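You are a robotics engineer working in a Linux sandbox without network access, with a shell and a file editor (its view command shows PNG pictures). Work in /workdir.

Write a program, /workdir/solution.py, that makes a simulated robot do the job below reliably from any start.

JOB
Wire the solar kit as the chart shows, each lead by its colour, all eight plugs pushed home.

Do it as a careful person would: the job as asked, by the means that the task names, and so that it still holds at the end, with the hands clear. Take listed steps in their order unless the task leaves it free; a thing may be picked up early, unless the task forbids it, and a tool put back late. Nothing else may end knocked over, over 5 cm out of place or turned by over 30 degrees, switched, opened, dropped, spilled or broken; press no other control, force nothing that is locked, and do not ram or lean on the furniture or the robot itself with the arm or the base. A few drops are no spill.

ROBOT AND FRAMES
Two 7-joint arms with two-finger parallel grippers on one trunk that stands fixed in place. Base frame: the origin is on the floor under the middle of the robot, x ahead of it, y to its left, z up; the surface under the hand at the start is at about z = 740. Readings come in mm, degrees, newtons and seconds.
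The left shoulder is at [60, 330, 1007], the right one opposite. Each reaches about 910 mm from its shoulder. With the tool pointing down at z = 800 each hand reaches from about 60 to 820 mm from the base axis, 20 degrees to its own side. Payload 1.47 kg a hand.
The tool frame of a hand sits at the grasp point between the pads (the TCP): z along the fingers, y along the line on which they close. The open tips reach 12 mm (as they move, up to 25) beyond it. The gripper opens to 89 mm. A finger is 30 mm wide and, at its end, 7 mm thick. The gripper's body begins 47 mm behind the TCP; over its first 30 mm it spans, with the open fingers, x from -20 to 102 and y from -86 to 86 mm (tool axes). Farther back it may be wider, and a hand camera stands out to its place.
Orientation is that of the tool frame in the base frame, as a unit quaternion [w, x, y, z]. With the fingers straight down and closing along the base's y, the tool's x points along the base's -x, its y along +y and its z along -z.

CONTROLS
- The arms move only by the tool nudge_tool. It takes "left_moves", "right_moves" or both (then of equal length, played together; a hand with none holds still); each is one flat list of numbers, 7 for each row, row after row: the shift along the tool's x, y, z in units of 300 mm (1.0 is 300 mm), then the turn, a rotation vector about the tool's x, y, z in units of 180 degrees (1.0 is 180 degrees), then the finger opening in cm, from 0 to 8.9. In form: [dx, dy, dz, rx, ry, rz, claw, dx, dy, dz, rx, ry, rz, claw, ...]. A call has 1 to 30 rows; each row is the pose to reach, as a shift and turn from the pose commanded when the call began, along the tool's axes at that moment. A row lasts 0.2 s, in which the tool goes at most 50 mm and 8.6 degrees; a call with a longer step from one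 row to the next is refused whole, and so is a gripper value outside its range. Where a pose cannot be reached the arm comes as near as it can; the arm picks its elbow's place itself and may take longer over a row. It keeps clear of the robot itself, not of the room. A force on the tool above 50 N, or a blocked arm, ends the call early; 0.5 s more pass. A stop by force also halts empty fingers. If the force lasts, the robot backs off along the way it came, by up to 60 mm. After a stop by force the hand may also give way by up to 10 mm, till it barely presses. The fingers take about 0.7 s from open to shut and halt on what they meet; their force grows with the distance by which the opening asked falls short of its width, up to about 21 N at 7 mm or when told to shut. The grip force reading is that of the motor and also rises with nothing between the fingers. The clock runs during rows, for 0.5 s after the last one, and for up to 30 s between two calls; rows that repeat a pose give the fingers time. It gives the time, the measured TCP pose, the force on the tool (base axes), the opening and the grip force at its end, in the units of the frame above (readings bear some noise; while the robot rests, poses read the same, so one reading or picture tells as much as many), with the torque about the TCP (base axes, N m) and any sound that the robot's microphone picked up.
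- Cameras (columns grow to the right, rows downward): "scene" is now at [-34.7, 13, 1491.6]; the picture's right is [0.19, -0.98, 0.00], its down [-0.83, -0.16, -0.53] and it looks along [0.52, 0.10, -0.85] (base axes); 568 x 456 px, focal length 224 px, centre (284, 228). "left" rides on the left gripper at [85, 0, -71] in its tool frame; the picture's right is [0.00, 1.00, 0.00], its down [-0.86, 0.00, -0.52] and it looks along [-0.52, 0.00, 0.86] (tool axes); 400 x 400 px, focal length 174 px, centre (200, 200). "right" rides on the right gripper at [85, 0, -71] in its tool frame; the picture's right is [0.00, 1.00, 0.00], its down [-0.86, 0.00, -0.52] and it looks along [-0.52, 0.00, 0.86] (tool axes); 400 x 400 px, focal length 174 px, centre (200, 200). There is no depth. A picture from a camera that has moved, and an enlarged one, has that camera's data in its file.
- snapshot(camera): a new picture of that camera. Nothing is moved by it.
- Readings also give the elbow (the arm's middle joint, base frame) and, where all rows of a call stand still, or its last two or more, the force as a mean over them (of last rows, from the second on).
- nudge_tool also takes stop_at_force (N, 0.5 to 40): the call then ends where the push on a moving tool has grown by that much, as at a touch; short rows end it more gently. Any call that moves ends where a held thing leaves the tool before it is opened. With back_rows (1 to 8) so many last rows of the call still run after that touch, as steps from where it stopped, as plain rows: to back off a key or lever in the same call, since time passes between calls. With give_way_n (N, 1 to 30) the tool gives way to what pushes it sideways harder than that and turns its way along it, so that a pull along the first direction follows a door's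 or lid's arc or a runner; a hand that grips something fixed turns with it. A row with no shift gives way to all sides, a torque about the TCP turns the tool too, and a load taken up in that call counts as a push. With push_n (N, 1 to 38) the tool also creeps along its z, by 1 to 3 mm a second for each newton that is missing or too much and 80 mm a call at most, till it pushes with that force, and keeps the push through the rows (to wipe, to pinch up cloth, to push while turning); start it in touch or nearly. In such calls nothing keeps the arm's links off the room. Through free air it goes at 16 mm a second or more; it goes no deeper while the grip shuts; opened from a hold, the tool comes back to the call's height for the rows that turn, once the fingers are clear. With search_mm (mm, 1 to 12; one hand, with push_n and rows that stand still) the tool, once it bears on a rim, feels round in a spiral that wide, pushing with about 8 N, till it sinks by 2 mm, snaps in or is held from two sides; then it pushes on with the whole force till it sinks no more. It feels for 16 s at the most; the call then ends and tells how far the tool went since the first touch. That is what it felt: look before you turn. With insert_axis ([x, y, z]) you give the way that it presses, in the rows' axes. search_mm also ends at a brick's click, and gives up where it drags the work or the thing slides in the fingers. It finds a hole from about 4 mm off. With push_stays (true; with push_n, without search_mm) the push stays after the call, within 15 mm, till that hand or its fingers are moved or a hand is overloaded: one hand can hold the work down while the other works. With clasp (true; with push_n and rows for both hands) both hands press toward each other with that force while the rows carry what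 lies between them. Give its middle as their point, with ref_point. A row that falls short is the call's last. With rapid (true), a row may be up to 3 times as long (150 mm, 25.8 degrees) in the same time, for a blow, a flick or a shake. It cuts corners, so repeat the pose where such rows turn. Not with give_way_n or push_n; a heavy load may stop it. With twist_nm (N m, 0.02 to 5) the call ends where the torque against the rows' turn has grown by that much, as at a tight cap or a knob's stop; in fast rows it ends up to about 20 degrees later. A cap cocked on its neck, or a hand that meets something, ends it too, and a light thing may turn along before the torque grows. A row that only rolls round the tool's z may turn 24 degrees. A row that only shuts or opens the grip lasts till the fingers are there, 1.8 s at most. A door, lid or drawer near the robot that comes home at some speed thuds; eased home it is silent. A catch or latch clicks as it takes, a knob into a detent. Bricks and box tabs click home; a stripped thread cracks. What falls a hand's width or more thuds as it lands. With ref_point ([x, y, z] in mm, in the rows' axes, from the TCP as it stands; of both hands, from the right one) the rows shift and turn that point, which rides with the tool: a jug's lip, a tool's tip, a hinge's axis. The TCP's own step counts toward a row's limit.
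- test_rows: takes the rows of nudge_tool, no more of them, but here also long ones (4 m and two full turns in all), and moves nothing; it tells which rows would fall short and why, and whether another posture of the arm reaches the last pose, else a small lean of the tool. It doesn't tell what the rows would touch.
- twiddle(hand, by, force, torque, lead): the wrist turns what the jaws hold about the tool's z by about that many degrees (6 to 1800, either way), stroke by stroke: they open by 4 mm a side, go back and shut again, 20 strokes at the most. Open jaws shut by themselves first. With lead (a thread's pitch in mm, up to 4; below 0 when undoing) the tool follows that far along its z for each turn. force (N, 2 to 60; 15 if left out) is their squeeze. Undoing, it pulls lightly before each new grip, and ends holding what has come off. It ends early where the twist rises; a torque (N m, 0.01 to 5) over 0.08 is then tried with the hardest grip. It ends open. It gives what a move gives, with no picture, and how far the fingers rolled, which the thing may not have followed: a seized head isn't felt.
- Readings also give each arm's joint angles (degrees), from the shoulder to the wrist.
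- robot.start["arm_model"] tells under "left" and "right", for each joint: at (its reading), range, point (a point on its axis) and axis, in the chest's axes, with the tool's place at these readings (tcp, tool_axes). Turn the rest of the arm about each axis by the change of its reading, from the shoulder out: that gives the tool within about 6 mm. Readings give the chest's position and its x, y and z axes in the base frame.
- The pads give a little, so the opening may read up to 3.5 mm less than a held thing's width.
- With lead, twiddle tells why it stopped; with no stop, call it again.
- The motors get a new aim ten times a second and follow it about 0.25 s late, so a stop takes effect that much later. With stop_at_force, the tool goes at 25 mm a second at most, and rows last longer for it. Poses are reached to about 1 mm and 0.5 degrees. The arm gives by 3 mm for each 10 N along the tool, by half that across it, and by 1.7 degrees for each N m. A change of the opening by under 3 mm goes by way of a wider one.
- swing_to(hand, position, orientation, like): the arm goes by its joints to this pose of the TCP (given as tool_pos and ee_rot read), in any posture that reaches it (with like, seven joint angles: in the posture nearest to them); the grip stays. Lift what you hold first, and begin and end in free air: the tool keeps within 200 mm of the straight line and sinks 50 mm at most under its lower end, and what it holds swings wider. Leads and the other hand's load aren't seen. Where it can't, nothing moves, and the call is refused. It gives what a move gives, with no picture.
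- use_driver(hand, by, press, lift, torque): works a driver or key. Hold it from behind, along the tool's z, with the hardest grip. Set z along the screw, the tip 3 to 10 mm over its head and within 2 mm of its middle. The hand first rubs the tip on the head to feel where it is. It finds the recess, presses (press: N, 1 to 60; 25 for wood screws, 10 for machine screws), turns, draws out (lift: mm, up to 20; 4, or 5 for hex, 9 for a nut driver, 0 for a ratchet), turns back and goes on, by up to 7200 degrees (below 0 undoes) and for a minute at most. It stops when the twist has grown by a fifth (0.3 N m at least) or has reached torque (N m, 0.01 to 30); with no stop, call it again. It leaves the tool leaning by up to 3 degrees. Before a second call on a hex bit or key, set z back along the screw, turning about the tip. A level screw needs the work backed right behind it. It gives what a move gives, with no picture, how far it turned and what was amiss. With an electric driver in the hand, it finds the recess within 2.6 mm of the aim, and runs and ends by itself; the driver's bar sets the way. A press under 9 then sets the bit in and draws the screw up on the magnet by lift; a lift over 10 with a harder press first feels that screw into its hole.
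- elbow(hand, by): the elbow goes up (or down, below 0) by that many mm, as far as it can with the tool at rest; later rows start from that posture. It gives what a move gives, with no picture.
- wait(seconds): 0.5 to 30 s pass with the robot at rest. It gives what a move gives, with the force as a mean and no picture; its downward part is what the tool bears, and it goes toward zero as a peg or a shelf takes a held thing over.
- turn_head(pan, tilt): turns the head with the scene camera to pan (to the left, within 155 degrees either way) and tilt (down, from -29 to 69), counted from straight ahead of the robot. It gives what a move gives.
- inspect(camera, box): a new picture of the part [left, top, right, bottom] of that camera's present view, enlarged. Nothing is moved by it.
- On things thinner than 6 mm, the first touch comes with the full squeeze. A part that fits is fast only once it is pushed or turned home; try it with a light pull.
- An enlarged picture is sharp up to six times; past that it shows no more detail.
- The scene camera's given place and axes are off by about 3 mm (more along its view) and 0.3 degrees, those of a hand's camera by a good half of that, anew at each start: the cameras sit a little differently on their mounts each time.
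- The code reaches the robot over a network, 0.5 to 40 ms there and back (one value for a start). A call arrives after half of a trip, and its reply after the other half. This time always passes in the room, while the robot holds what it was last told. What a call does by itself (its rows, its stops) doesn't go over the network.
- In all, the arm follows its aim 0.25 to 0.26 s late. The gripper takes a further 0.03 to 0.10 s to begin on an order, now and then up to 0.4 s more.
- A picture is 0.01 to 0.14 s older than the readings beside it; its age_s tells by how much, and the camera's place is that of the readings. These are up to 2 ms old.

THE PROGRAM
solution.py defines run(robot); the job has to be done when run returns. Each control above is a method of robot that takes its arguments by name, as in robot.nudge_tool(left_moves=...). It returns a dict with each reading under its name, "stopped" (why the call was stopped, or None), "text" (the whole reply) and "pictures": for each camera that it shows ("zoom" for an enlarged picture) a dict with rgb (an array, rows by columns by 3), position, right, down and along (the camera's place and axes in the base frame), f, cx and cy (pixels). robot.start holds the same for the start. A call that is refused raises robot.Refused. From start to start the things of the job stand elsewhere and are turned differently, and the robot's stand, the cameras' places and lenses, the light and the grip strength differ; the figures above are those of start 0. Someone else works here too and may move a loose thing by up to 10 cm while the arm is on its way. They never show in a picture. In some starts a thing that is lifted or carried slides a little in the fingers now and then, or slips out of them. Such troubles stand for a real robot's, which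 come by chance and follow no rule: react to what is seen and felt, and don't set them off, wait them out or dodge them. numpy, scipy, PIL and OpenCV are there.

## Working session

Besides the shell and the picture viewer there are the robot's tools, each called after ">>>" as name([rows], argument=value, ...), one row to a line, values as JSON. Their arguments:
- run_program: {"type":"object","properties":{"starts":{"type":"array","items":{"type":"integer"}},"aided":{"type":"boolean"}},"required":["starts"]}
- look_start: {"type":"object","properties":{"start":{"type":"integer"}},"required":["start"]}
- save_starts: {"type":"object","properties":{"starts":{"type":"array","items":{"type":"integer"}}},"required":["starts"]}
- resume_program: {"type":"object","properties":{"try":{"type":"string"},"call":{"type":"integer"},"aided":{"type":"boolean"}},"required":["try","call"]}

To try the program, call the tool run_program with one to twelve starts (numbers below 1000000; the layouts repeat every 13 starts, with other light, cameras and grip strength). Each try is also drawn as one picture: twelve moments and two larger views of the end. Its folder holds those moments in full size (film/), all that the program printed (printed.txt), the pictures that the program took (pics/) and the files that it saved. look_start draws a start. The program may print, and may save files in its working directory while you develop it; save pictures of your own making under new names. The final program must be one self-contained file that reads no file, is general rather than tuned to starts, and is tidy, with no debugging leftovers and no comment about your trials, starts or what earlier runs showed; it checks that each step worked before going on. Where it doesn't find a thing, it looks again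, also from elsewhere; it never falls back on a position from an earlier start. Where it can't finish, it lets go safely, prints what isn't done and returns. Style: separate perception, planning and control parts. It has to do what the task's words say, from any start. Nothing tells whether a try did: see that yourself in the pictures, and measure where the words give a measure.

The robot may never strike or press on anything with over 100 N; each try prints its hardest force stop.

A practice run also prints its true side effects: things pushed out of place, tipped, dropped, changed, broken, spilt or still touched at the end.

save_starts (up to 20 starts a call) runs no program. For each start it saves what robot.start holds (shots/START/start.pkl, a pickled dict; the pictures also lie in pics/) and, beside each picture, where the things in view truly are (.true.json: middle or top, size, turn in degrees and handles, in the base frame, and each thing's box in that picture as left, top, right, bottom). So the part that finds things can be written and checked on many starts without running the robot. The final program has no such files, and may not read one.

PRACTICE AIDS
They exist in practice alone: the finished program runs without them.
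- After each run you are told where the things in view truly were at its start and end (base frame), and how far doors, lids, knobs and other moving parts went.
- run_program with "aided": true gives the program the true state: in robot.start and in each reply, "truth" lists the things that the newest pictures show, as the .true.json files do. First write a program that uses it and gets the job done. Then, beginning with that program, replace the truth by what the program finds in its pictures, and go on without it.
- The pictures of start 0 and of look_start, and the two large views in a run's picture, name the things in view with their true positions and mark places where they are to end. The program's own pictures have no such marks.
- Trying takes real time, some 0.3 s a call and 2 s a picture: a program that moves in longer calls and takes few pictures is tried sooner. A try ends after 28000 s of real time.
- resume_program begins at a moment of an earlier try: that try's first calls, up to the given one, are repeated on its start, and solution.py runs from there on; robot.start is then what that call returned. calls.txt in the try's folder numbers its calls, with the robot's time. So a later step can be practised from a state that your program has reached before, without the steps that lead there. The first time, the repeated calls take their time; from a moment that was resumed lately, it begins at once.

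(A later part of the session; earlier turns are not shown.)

View /workdir/v.png

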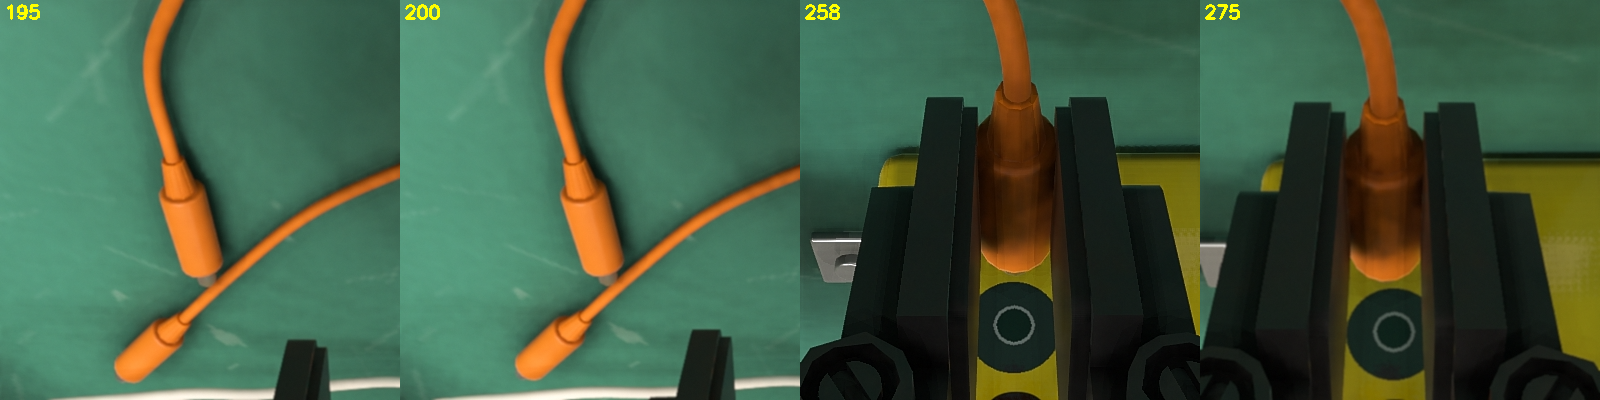

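```bash
cd /workdir/dev; wc -l *.py; cat p0_head.py p1_perception.py
```

```text
    7 build.py
   13 cmp.py
   59 dbg.py
   11 heads.py
   43 lib.py
    7 mod.py
  108 p0_head.py
  522 p1_perception.py
  197 p2_planning.py
  472 p3_control.py
    8 show.py
   12 t1.py
   11 t2.py
   24 t3.py
   21 t4.py
   16 t5.py
   37 util.py
 1568 total
"""Wire the solar kit as its chart shows.

The head camera finds the sockets and reads their labels and the chart. Then, until every socket
shows a seated plug of the right colour, the bench is surveyed and one plug is dealt with: a hand
measures it with its own camera, picks it up and pushes it in until it snaps. A plug that cannot
be gripped where it lies is first drawn into the open by its cable.

Lengths are in mm, angles in degrees, forces in N, and places in the robot's base frame.
"""
from contextlib import suppress
from dataclasses import dataclass, field
from itertools import product

import cv2
import numpy as np
from scipy import ndimage
from scipy.optimize import least_squares, linear_sum_assignment
from scipy.spatial.transform import Rotation

UP = np.array([0.0, 0.0, 1.0])
BENCH_Z = 740.0

# The parts. Places along a plug count from its middle toward its pin.
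PLUG_RADIUS = 6.0
PLUG_TIP = 24.0
PLUG_FRONT = 16.0
PLUG_REAR = -13.0
PLUG_TAIL = -24.0
SLEEVE_RADIUS = 2.8
PIN_LENGTH = PLUG_TIP - PLUG_FRONT
CABLE_LENGTH = 400.0
SOCKET_RADIUS = 9.0

COLOURS = ("red", "white", "blue", "orange")
UNIT_LABELS = ("SOLAR", "1", "2", "3")
DEVICE_LABELS = ("PANEL", "A", "B", "C")


class Setback(Exception):
    """A step did not work out."""


def unit(vector):
    return vector / np.linalg.norm(vector, axis=-1, keepdims=True)


def heading(yaw):
    """The level direction with this yaw."""
    return np.array([np.cos(np.radians(yaw)), np.sin(np.radians(yaw)), 0.0])


def yaw_of(direction):
    return float(np.degrees(np.arctan2(direction[1], direction[0])))


def left_of(direction):
    return unit(np.cross(UP, direction))


def at_height(point, z):
    return np.array([point[0], point[1], z])


@dataclass(eq=False)
class Plug:
    colour: str
    centre: np.ndarray
    axis: np.ndarray

    def at(self, along):
        return self.centre + along * self.axis


@dataclass(eq=False)
class Socket:
    """A socket at `position` for the head camera, and at `seen_by[side]` for a hand's camera."""
    label: str
    position: np.ndarray
    colour: str = ""
    seen_by: dict = field(default_factory=dict)
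    filled: bool = False
    checked: bool = False

    def seated_plug(self, inward, side=None):
        """Its plug, pushed home, as that hand's camera or else the head camera would see it."""
        mouth = self.seen_by.get(side, self.position)
        return Plug(self.colour, mouth - PLUG_FRONT * inward, inward)


@dataclass
class Kit:
    """The row of devices: a point on the foot of its front, and the way plugs go in."""
    foot: np.ndarray
    inward: np.ndarray
    sockets: list = field(default_factory=list)

    @property
    def left(self):
        return left_of(self.inward)

    def distance(self, points):
        """How far points lie in front of the devices."""
        return (self.foot - points) @ self.inward

    def place(self, distance, left, height):
        return self.foot - distance * self.inward + left * self.left + height * UP


# ======================================================================================
# Perception
# ======================================================================================

# Colours of the leads and of what is none, as multiples of the bench mat's colour.
LEAD_TINTS = {"red": (2.3, 0.47, 0.5), "white": (2.95, 1.65, 1.9),
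              "blue": (0.75, 0.72, 1.4), "orange": (2.95, 1.05, 0.57)}
OTHER_TINTS = ((0.8, 0.47, 0.6), (0.4, 0.25, 0.3), (0.2, 0.14, 0.16), (2.8, 1.4, 0.25))
MAT, OTHER = len(COLOURS), len(COLOURS) + 1

# Colours of the chart's bars, as multiples of its paper's colour.
BAR_TINTS = {"red": (0.8, 0.2, 0.2), "white": (1.0, 1.0, 1.0),
             "blue": (0.2, 0.4, 0.8), "orange": (1.05, 0.6, 0.2)}

GLYPHS = {"1": ("..#..", "###..", "..#..", "..#..", "..#..", "..#..", "#####"),
          "2": (".###.", "#...#", "...##", "..##.", ".##..", "##...", "#####"),
          "3": (".###.", "#...#", "....#", "..##.", "....#", "#...#", ".###."),
          "A": ("..#..", "..#..", ".#.#.", ".#.#.", ".###.", "#...#", "#...#"),
          "B": ("####.", "#...#", "#...#", "####.", "#...#", "#...#", "####."),
          "C": (".###.", "#...#", "#....", "#....", "#....", "#...#", ".###.")}


def interpolate(image, pixels):
    """The image's values at an array (rows, columns, 2) of pixel places; 0 outside."""
    pixels = np.asarray(pixels, np.float32)
    return cv2.remap(image, pixels[..., 0], pixels[..., 1], cv2.INTER_LINEAR)


class View:
    """A picture with its camera."""

    def __init__(self, picture):
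        self.rgb = np.asarray(picture["rgb"], np.float32)
        self.eye = np.asarray(picture["position"], float)
        self.axes = np.array([picture["right"], picture["down"], picture["along"]], float)
        self.focal = float(picture["f"])
        self.middle = np.array([picture["cx"], picture["cy"]], float) - 0.5
        self.size = np.array(self.rgb.shape[1::-1])

    def project(self, points):
        local = (points - self.eye) @ self.axes.T
        return self.middle + self.focal * local[..., :2] / np.maximum(local[..., 2:], 1.0)

    def rays(self, pixels):
        slope = (np.asarray(pixels, float) - self.middle) / self.focal
        return unit(slope @ self.axes[:2] + self.axes[2])

    def hit(self, pixels, point, normal):
        """Where the rays of these pixels meet a plane."""
        rays = self.rays(pixels)
        return self.eye + rays * ((point - self.eye) @ normal / (rays @ normal))[..., None]

    def margin(self, points):
        """How many pixels inside the picture's border points lie."""
        pixels = self.project(points)
        return np.minimum(pixels, self.size - 1 - pixels).min(axis=-1)

    def pixels_per_mm(self, point):
        return self.focal / ((point - self.eye) @ self.axes[2])


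class Sheet:
    """A rectangle in space, drawn straight-on from one or more views."""

    def __init__(self, views, corner, across, down, size, step):
        self.corner, self.step = corner, step
        self.axes = np.array([across, down])
        columns, rows = np.meshgrid(np.arange(size[0] / step), np.arange(size[1] / step))
        self.points = self.world(np.dstack([columns, rows]))
        self.rgb = np.zeros(self.points.shape, np.float32)
        best = np.zeros(columns.shape)
        for view in views:
            margin = view.margin(self.points)
            better = margin > best
            self.rgb[better] = interpolate(view.rgb, view.project(self.points))[better]
            best = np.maximum(best, margin)

    def world(self, cells):
        return self.corner + self.step * np.asarray(cells, float) @ self.axes

    def cells(self, points):
        return (points - self.corner) @ self.axes.T / self.step

    def look_up(self, layer, points):
        """The values that a layer of this sheet has at an array of points."""
        cells = np.moveaxis(self.cells(points), -1, 0)
        return ndimage.map_coordinates(layer, cells[::-1], order=0)


# ---- The kit and its chart -----------------------------------------------------------

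def yellow_mask(rgb):
    red, green, blue = np.moveaxis(rgb, -1, 0)
    return (red > 0.9 * green) & (green > 0.75 * red) & (blue < 0.5 * green) & (green > 50)


def find_kit(view):
    """The kit's front, from the lower edge of the yellow battery unit; None if it isn't seen."""
    count, blobs, stats, middles = cv2.connectedComponentsWithStats(
        yellow_mask(view.rgb).astype(np.uint8))
    for blob in sorted(range(1, count), key=lambda k: -stats[k, cv2.CC_STAT_AREA]):
        middle = view.hit(middles[blob], (BENCH_Z + 70) * UP, UP)
        side = np.sqrt(stats[blob, cv2.CC_STAT_AREA]) / view.pixels_per_mm(middle)
        if not (250 < np.hypot(*middle[:2]) < 1000 and 110 < side < 260):
            continue
        mask = blobs == blob
        columns = np.flatnonzero(mask.any(axis=0))
        rows = len(mask) - 0.5 - mask[::-1, columns].argmax(axis=0)
        edge = view.hit(np.column_stack([columns, rows]), BENCH_Z * UP, UP)
        kept = edge
        for tolerance in (12, 6, 3):
            line = cv2.fitLine(kept[:, :2].astype(np.float32), cv2.DIST_L1, 0, 0.01, 0.01).ravel()
            inward = np.array([line[1], -line[0], 0.0])
            kept = edge[np.abs((edge[:, :2] - line[2:]) @ inward[:2]) < tolerance]
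            if len(kept) < len(edge) / 2:
                break
        else:
            foot = kept.mean(axis=0)
            return Kit(foot, inward * np.sign(inward @ foot))
    return None


def disc_contrast(sheet):
    """How much darker than its surround, on every side, a socket's disc at each cell is."""
    grey = sheet.rgb.max(axis=2)
    reach = int(1.6 * SOCKET_RADIUS / sheet.step)
    down, across = np.mgrid[-reach:reach + 1, -reach:reach + 1] * sheet.step / SOCKET_RADIUS
    radius, angle = np.hypot(across, down), np.degrees(np.arctan2(across, down))

    def mean(zone):
        return cv2.filter2D(grey, -1, (zone / zone.sum()).astype(np.float32))

    contrasts = []
    for side in (-108, -36, 36, 108):
        sector = np.abs(angle - side) < 36
        disc = mean(sector & (radius > 0.55) & (radius < 0.95))
        surround = mean(sector & (radius > 1.05) & (radius < 1.45))
        contrasts.append((surround - disc) / (surround + disc + 20))
    return np.min(contrasts, axis=0)


def find_sockets(views, kit):
    """The eight labelled sockets in the kit's front; empty if they aren't all seen."""
    sheet = Sheet(views, kit.place(0, 500, 120), -kit.left, -UP, (1000, 120), 0.5)
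    contrast = disc_contrast(sheet)
    on_unit, on_devices = [], []
    for _ in range(len(UNIT_LABELS + DEVICE_LABELS)):
        row, column = np.unravel_index(contrast.argmax(), contrast.shape)
        if contrast[row, column] < 0.15:
            return []
        cv2.circle(contrast, (int(column), int(row)), int(25 / sheet.step), 0, -1)
        position = sheet.world((column, row))
        centres = [disc_centre(view, position, kit.inward) for view in views]
        position = next((centre for centre in centres if centre is not None), position)
        label = Sheet(views, position + 24 * kit.left + 32 * UP, -kit.left, -UP, (48, 22), 0.25)
        group = on_unit if yellow_mask(label.rgb).mean() > 0.3 else on_devices
        group.append((position, last_word(label.rgb, 0.25 * len(label.rgb))))
    sockets = []
    for group, labels in ((on_unit, UNIT_LABELS), (on_devices, DEVICE_LABELS)):
        names = name_words([word for _, word in group], labels)
        if not names:
            return []
        sockets += [Socket(name, position) for name, (position, _) in zip(names, group)]
    return sorted(sockets, key=lambda socket: -socket.position @ kit.left)


def last_word(rgb, least_height):
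    """The ink of the last word in a line of dark print, cut out tightly; None if there is none."""
    grey = rgb[..., :2].mean(axis=2)
    paper = np.percentile(grey, 75)
    ink = np.clip((paper - grey) / max(paper - np.percentile(grey, 2), 1.0), 0, 1)
    marks, _ = ndimage.label(ink > 0.5)
    letters = [(rows, columns) for rows, columns in ndimage.find_objects(marks)
               if rows.stop - rows.start >= least_height and rows.start > 0
               and columns.start > 0 and columns.stop < ink.shape[1]]
    if not letters:
        return None
    letters.sort(key=lambda letter: -letter[1].stop)
    rows, columns = letters[0]
    first = columns.start
    for _, letter in letters[1:]:
        if first - letter.stop > 0.33 * (rows.stop - rows.start):
            break
        first = min(first, letter.start)
    return ink[rows, first:columns.stop]


def likeness(word, label):
    """How well a word's ink matches a label: by shape for one letter, by length for a word."""
    is_long = word.shape[1] > 1.7 * word.shape[0]
    if label not in GLYPHS or is_long:
        return float(is_long and label not in GLYPHS)
    glyph = np.array([[mark == "#" for mark in row] for row in GLYPHS[label]], float)
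    small = cv2.resize(word, glyph.shape[::-1], interpolation=cv2.INTER_AREA)
    return float(np.corrcoef(small.ravel(), glyph.ravel())[0, 1])


def name_words(words, labels):
    """Gives each word one of the labels; empty if they can't be read."""
    if len(words) != len(labels) or any(word is None for word in words):
        return []
    scores = np.nan_to_num([[likeness(word, label) for label in labels] for word in words])
    rows, columns = linear_sum_assignment(scores, maximize=True)
    return [labels[k] for k in columns] if scores[rows, columns].min() > 0.3 else []


def chart_boxes(rgb, darkness):
    """The insides of the chart's framed fields, as (left, top, width, height)."""
    grey = rgb.min(axis=2)
    paper = cv2.blur(cv2.morphologyEx(grey, cv2.MORPH_CLOSE, np.ones((21, 21))), (9, 9))
    _, _, stats, _ = cv2.connectedComponentsWithStats(
        (grey > darkness * paper).astype(np.uint8), connectivity=4)
    return [(x, y, w, h) for x, y, w, h, area in stats[1:]
            if 0.1 < w / rgb.shape[1] < 0.3 and 1.8 < w / h < 4.5 and area > 0.5 * w * h]


def read_chart(view, kit):
    """The colour that the chart asks for at each label; empty if it can't be read."""
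    sheet = Sheet([view], kit.place(-180, 260, 460), -kit.left, -UP, (680, 400), 0.7)
    for darkness in (0.8, 0.88, 0.7):
        boxes = sorted(chart_boxes(sheet.rgb, darkness))
        if len(boxes) == 2 * len(COLOURS):
            break
    else:
        return {}
    sides = [sorted(side, key=lambda box: box[1]) for side in (boxes[:4], boxes[4:])]
    misfits = []
    for (x, y, w, h), (end_x, end_y, _, end_h) in zip(*sides):
        paper = np.percentile(sheet.rgb[y:y + h, x:x + w], 75, axis=(0, 1))
        lines = [np.linspace((x + w + 10, y + share * h), (end_x - 10, end_y + share * end_h), 40)
                 for share in np.linspace(0.1, 0.9, 17)]
        tints = np.median(interpolate(sheet.rgb, lines), axis=1) / paper
        tint = tints[(np.ptp(tints, axis=1) + 0.1 * tints.max(axis=1)).argmax()]
        misfits.append([np.linalg.norm(tint - BAR_TINTS[colour]) for colour in COLOURS])
    colours = [COLOURS[k] for k in linear_sum_assignment(misfits)[1]]
    wiring = {}
    for side, labels in zip(sides, (UNIT_LABELS, DEVICE_LABELS)):
        words = [last_word(sheet.rgb[y + 2:y + h - 2, x + 2:x + w - 2], 0.25 * h)
                 for x, y, w, h in side]
        wiring.update(zip(name_words(words, labels), colours))
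    return wiring if len(wiring) == 2 * len(COLOURS) else {}


# ---- Outlines fitted to edges --------------------------------------------------------

def edges_near(image, pixels, normals, reach):
    """For each pixel the offset along its normal of the image's steepest fall, and that slope."""
    offsets = np.arange(-np.ceil(reach) - 1.5, np.ceil(reach) + 2, 0.5)
    profiles = interpolate(image, pixels[:, None] + offsets[:, None] * normals[:, None])
    slopes = -2 * ndimage.gaussian_filter1d(profiles, 1.6, axis=1, order=1)
    peak = 2 + slopes[:, 2:-2].argmax(axis=1)
    before, best, after = (slopes[np.arange(len(peak)), peak + k] for k in (-1, 0, 1))
    shift = 0.5 * (before - after) / np.minimum(before - 2 * best + after, -1e-6)
    return offsets[peak] + 0.5 * np.clip(shift, -1, 1), best


def fit_outline(outline, spread, pictures, reaches):
    """Fits the parameters of a bright thing's outline to the edges in some (view, image) pairs.

    outline(parameters, view) gives points on it and points just outside it. The parameters start
    at zero and are expected within `spread`; edges are sought within each of `reaches` (mm) in
    turn. Returns the parameters and, for each picture, which points lie on an edge.
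    """
    def misses(parameters, targets):
        return [((view.project(outline(parameters, view)[0]) - found) * normals).sum(axis=1) / scale
                for view, found, normals, scale, _ in targets]

    def residuals(parameters, targets):
        weighted = [miss * target[-1] for miss, target in zip(misses(parameters, targets), targets)]
        return np.concatenate(weighted + [0.3 * parameters / spread])

    spread = np.asarray(spread, float)
    parameters = np.zeros(len(spread))
    for reach in reaches:
        targets = []
        for view, image in pictures:
            points, outside = outline(parameters, view)
            pixels, scale = view.project(points), view.pixels_per_mm(points.mean(axis=0))
            normals = unit(view.project(outside) - pixels)
            offsets, strengths = edges_near(image, pixels, normals, reach * scale)
            usable = (strengths > 2) & (view.margin(points) > reach * scale + 3)
            targets.append((view, pixels + offsets[:, None] * normals, normals, scale, usable))
        parameters = least_squares(residuals, parameters, loss="cauchy", f_scale=reach / 5,
                                   args=(targets,), max_nfev=20).x
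    on_edge = [target[-1] & (np.abs(miss) < max(0.4, 0.6 / target[3]))
               for miss, target in zip(misses(parameters, targets), targets)]
    return parameters, on_edge


def disc_centre(view, guess, inward):
    """The centre of an empty socket near the guess, in the guess's plane; None if unclear."""
    plane = np.array([left_of(inward), UP])
    angles = np.radians(np.arange(0, 360, 10))
    rim = SOCKET_RADIUS * np.column_stack([np.cos(angles), np.sin(angles)]) @ plane

    def outline(parameters, _):
        centre = guess + parameters[:2] @ plane
        points = centre + rim * (1 + parameters[2])
        return points, points + 0.01 * rim

    if view.margin(guess + 1.5 * rim).min() < 0:
        return None
    darkness = -view.rgb.max(axis=2)
    parameters, (on_edge,) = fit_outline(outline, (3, 3, 0.1), [(view, darkness)], (1.5, 1.0))
    return guess + parameters[:2] @ plane if on_edge.mean() > 0.6 else None


def triangulate_socket(views, guess, inward):
    """A socket's place from two or more views; None if they don't agree on one."""
    rays = []
    for view in views:
        sheet = Sheet([view], guess + 32 * (left_of(inward) + UP), -left_of(inward), -UP,
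                      (64, 64), 0.5)
        contrast = disc_contrast(sheet) * (np.linalg.norm(sheet.points - guess, axis=2) < 18)
        if contrast.max() > 0.15:
            centre = disc_centre(view, sheet.points.reshape(-1, 3)[contrast.argmax()], inward)
            if centre is not None:
                rays.append((view.eye, unit(centre - view.eye)))
    if len(rays) < 2:
        return None
    across = [np.eye(3) - np.outer(ray, ray) for _, ray in rays]
    point = np.linalg.solve(sum(across), sum(m @ eye for m, (eye, _) in zip(across, rays)))
    miss = max(np.linalg.norm(m @ (point - eye)) for m, (eye, _) in zip(across, rays))
    return point if miss < 1.2 and np.linalg.norm(point - guess) < 25 else None


# Which of a plug's outline points belong to its front rim, its flanks and its rear.
RIM, FLANKS, REAR = slice(0, 15), slice(15, 31), slice(31, None)


def plug_outline(plug, view):
    """Points on the outline of a plug seen from behind, and points just outside it."""
    side = unit(np.cross(plug.axis, view.eye - plug.centre))
    top = np.cross(side, plug.axis)
    sight = unit(plug.centre - view.eye)
    # A rim is seen as an ellipse, whose normals lean toward the plug's axis.
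    ahead = unit(plug.axis - (plug.axis @ sight) * sight) / max(abs(plug.axis @ sight), 0.2)

    def arc(along, radius, degrees):
        cos, sin = np.cos(np.radians(degrees))[:, None], np.sin(np.radians(degrees))[:, None]
        return plug.at(along) + radius * (cos * top + sin * side), cos * ahead + sin * side

    def line(ends, radii, sign, count):
        spine = np.linspace(plug.at(ends[0]), plug.at(ends[1]), count)
        width = sign * np.linspace(*radii, count)[:, None]
        return spine + width * side, np.tile(sign * side, (count, 1))

    parts = [arc(PLUG_FRONT - 1.8, PLUG_RADIUS, np.linspace(-63, 63, 15))]
    for sign in (1, -1):
        parts.append(line((PLUG_REAR + 2, PLUG_FRONT - 4), (PLUG_RADIUS, PLUG_RADIUS), sign, 8))
    for sign in (1, -1):
        parts += [arc(PLUG_REAR + 0.5, PLUG_RADIUS, sign * np.linspace(105, 138, 4)),
                  line((PLUG_TAIL + 4, PLUG_TAIL + 1), (SLEEVE_RADIUS + 0.5, SLEEVE_RADIUS), sign, 3),
                  arc(PLUG_TAIL + 0.5, SLEEVE_RADIUS, sign * np.linspace(105, 130, 3))]
    points, outward = (np.vstack(part) for part in zip(*parts))
    return points, points + 0.01 * outward


def shifted(plug, ahead=0.0, left=0.0, up=0.0, yaw=0.0, pitch=0.0):
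    """The plug moved along its own directions and turned about the front of its body."""
    side = left_of(plug.axis)
    axis = unit(plug.axis + np.radians(yaw) * side + np.radians(pitch) * UP)
    front = plug.at(PLUG_FRONT + ahead) + left * side + up * UP
    return Plug(plug.colour, front - PLUG_FRONT * axis, axis)


def lead_signal(view, colour):
    """An image in which a lead of this colour is brighter than the bench and the devices."""
    red, green, blue = np.moveaxis(view.rgb, -1, 0)
    if colour == "white":
        return view.rgb.min(axis=2)
    if colour == "blue":
        return np.maximum(blue - green, -0.2 * blue)
    return red - green


def fit_plug(plug, views, freedoms):
    """Fits a plug that is free in the named ways of `shifted`, each within the given spread.

    Returns the fitted plug and the shares of its front rim, flanks and rear found on edges.
    """
    def moved(parameters):
        return shifted(plug, **dict(zip(freedoms, parameters)))

    pictures = [(view, lead_signal(view, plug.colour)) for view in views]
    parameters, on_edge = fit_outline(lambda p, view: plug_outline(moved(p), view),
                                      list(freedoms.values()), pictures, (3.0, 2.0, 1.0, 1.0))
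    shares = [min(found[part].mean() for found in on_edge) for part in (RIM, FLANKS, REAR)]
    return moved(parameters), shares


def measure_lying_plug(guess, views):
    """The exact pose of a plug on the bench, or None; two views also give its height and pitch."""
    freedoms = {"ahead": 5, "left": 5, "yaw": 10}
    if len(views) > 1:
        freedoms.update(up=5, pitch=2)
    plug, (rim, flanks, _) = fit_plug(guess, views, freedoms)
    return plug if rim > 0.45 and flanks > 0.45 else None


def measure_held_plug(expected, view):
    """The pose of a plug between the fingers; None if it is far from the expected one."""
    plug, (rim, _, rear) = fit_plug(expected, [view], {"ahead": 1, "left": 3, "up": 1, "pitch": 3})
    return plug if rim > 0.45 and rear > 0.3 else None


def measure_plugged_plug(seated, view):
    """The pose of a plug in its socket, given the pose it has when home; None if it isn't seen."""
    freedoms = {"ahead": 5, "left": 1, "yaw": 4, "pitch": 6}
    plug, (rim, flanks, _) = fit_plug(shifted(seated, ahead=-2), [view], freedoms)
    return plug if rim > 0.45 and flanks > 0.45 else None


# ---- The bench -----------------------------------------------------------------------

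def mat_colour(rgb):
    red, green, blue = np.moveaxis(rgb, -1, 0)
    mat = rgb[(green > 1.3 * red) & (green > 1.03 * blue) & (green < 1.7 * blue) & (green > 35)]
    if len(mat) < 100:
        raise Setback("the bench isn't in the picture")
    return np.median(mat, axis=0)


def classify(rgb, mat):
    """Each pixel's class, given the mat's colour: an index into COLOURS, MAT or OTHER."""
    def features(tints):
        red, green, blue = np.moveaxis(np.log(np.asarray(tints, np.float32) + 0.05), -1, 0)
        return np.stack([red - green, blue - green, 0.25 * (red + green + blue)], axis=-1)

    samples = [(MAT, np.full(3, light)) for light in (0.4, 0.6, 0.8, 1.0, 1.3)]
    samples += [(OTHER, tint) for tint in OTHER_TINTS]
    for index, colour in enumerate(COLOURS):
        tint = np.array(LEAD_TINTS[colour])
        samples += [(index, light * tint) for light in (0.6, 0.8, 1.0, 1.25)]
        samples.append((index, 0.7 * tint + 0.2))
    classes, tints = zip(*samples)
    known = features(tints)
    nearness = features(rgb / mat) @ known.T - 0.5 * (known ** 2).sum(axis=1)
    return np.array(classes, np.uint8)[nearness.argmax(axis=-1)]


def zone(ahead, left, step=2.0):
    """A grid of (ahead, left) offsets that fills a rectangle."""
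    spans = [np.linspace(low, high, int((high - low) / step) + 1) for low, high in (ahead, left)]
    return np.dstack(np.meshgrid(*spans)).reshape(-1, 2)


def shows_plug(view, plug):
    """Whether a seated plug's colour is seen all along it, up to where it hides the dark socket."""
    offsets = [zone((along, along + 6), (-3, 3), 1.5) for along in (-10, 0, PLUG_FRONT - 6)]
    points = plug.centre + np.array(offsets) @ (plug.axis, left_of(plug.axis))
    classes = classify(interpolate(view.rgb, view.project(points)), mat_colour(view.rgb))
    return bool((classes == COLOURS.index(plug.colour)).mean(axis=1).min() > 0.5)


class Bench(Sheet):
    """A patch of the bench seen from above, with the class of each square millimetre."""

    def __init__(self, view, middle, inward, size):
        left = left_of(inward)
        corner = at_height(middle, BENCH_Z + PLUG_RADIUS - 1) + np.dot(size, (left, inward)) / 2
        super().__init__([view], corner, -left, -inward, size, 1.0)
        mat = mat_colour(self.rgb)
        self.classes = classify(self.rgb, mat)
        # Where red or orange blurs into the green mat, the mix is a dull grey.
        warm = (self.layer("red") + self.layer("orange")) > 0
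        fringe = ndimage.binary_dilation(warm, iterations=3) & ~warm
        self.classes[fringe & (self.rgb[..., 2] < 1.15 * mat[2])] = MAT

    def layer(self, colour):
        return (self.classes == COLOURS.index(colour)).astype(np.float32)

    def clutter(self, but=None):
        """The layer of all that isn't mat, or a lead of the colour `but`."""
        free = self.classes == MAT
        if but:
            free |= self.classes == COLOURS.index(but)
        return ndimage.binary_opening(~free).astype(np.float32)

    def cover(self, layer, centres, yaws, offsets):
        """The mean of a layer over a zone laid at each centre with each yaw."""
        ahead = np.array([heading(yaw) for yaw in yaws])
        turned = offsets[:, :1, None] * ahead + offsets[:, 1:, None] * left_of(ahead)
        return self.look_up(layer, centres[:, None, None] + turned).mean(axis=1)

    def plugs(self, colour):
        """The plugs of a colour that lie on the bench, the clearest first."""
        own = self.layer(colour)
        thick = cv2.blur(own, (9, 9)) > 0.55
        thick[1::2], thick[:, 1::2] = False, False
        centres = self.points[thick]
        if not len(centres):
            return []
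        yaws = np.arange(-180, 180, 7.5)
        beside = zone((-14, 20), (9, 12), 3)
        body = self.cover(own, centres, yaws, zone((-14, 16), (-4.5, 4.5), 3))
        scores = (body - self.cover(own, centres, yaws, np.vstack([beside, beside * (1, -1)]))
                  + 0.3 * self.cover(own, centres, yaws, zone((-28, -19), (-1, 1)))
                  - 0.3 * self.cover(own, centres, yaws, zone((23, 31), (-3, 3))))
        scores[body < 0.6] = 0
        plugs = []
        while scores.max() > 0.7 and len(plugs) < 2:
            index, turn = np.unravel_index(scores.argmax(), scores.shape)
            centre = at_height(centres[index], BENCH_Z + PLUG_RADIUS)
            plugs.append(Plug(colour, centre, heading(yaws[turn])))
            along, aside = ((centres - centre) @ axis for axis in (plugs[-1].axis,
                                                                   left_of(plugs[-1].axis)))
            scores[(np.abs(along) < 26) & (np.abs(aside) < 10)] = 0
        return plugs

    def follow_cable(self, plug, length, stride=5.0):
        """Points along a plug's cable, a stride apart, as far as it can be followed."""
        own = cv2.GaussianBlur(self.layer(plug.colour), (0, 0), 1.0)
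        turns = np.arange(-36, 37, 4.0)
        path, yaw, unseen = [plug.at(PLUG_TAIL)], yaw_of(-plug.axis), 0
        while len(path) * stride <= length and unseen < 4:
            seen = self.cover(own, path[-1][None], yaw + turns, zone((3, 13), (0, 0)))[0]
            best = (seen - 0.003 * np.abs(turns)).argmax()
            unseen = 0 if seen[best] > 0.25 else unseen + 1
            yaw += 0 if unseen else turns[best]
            path.append(path[-1] + stride * heading(yaw))
        return np.array(path[:len(path) - unseen])
```

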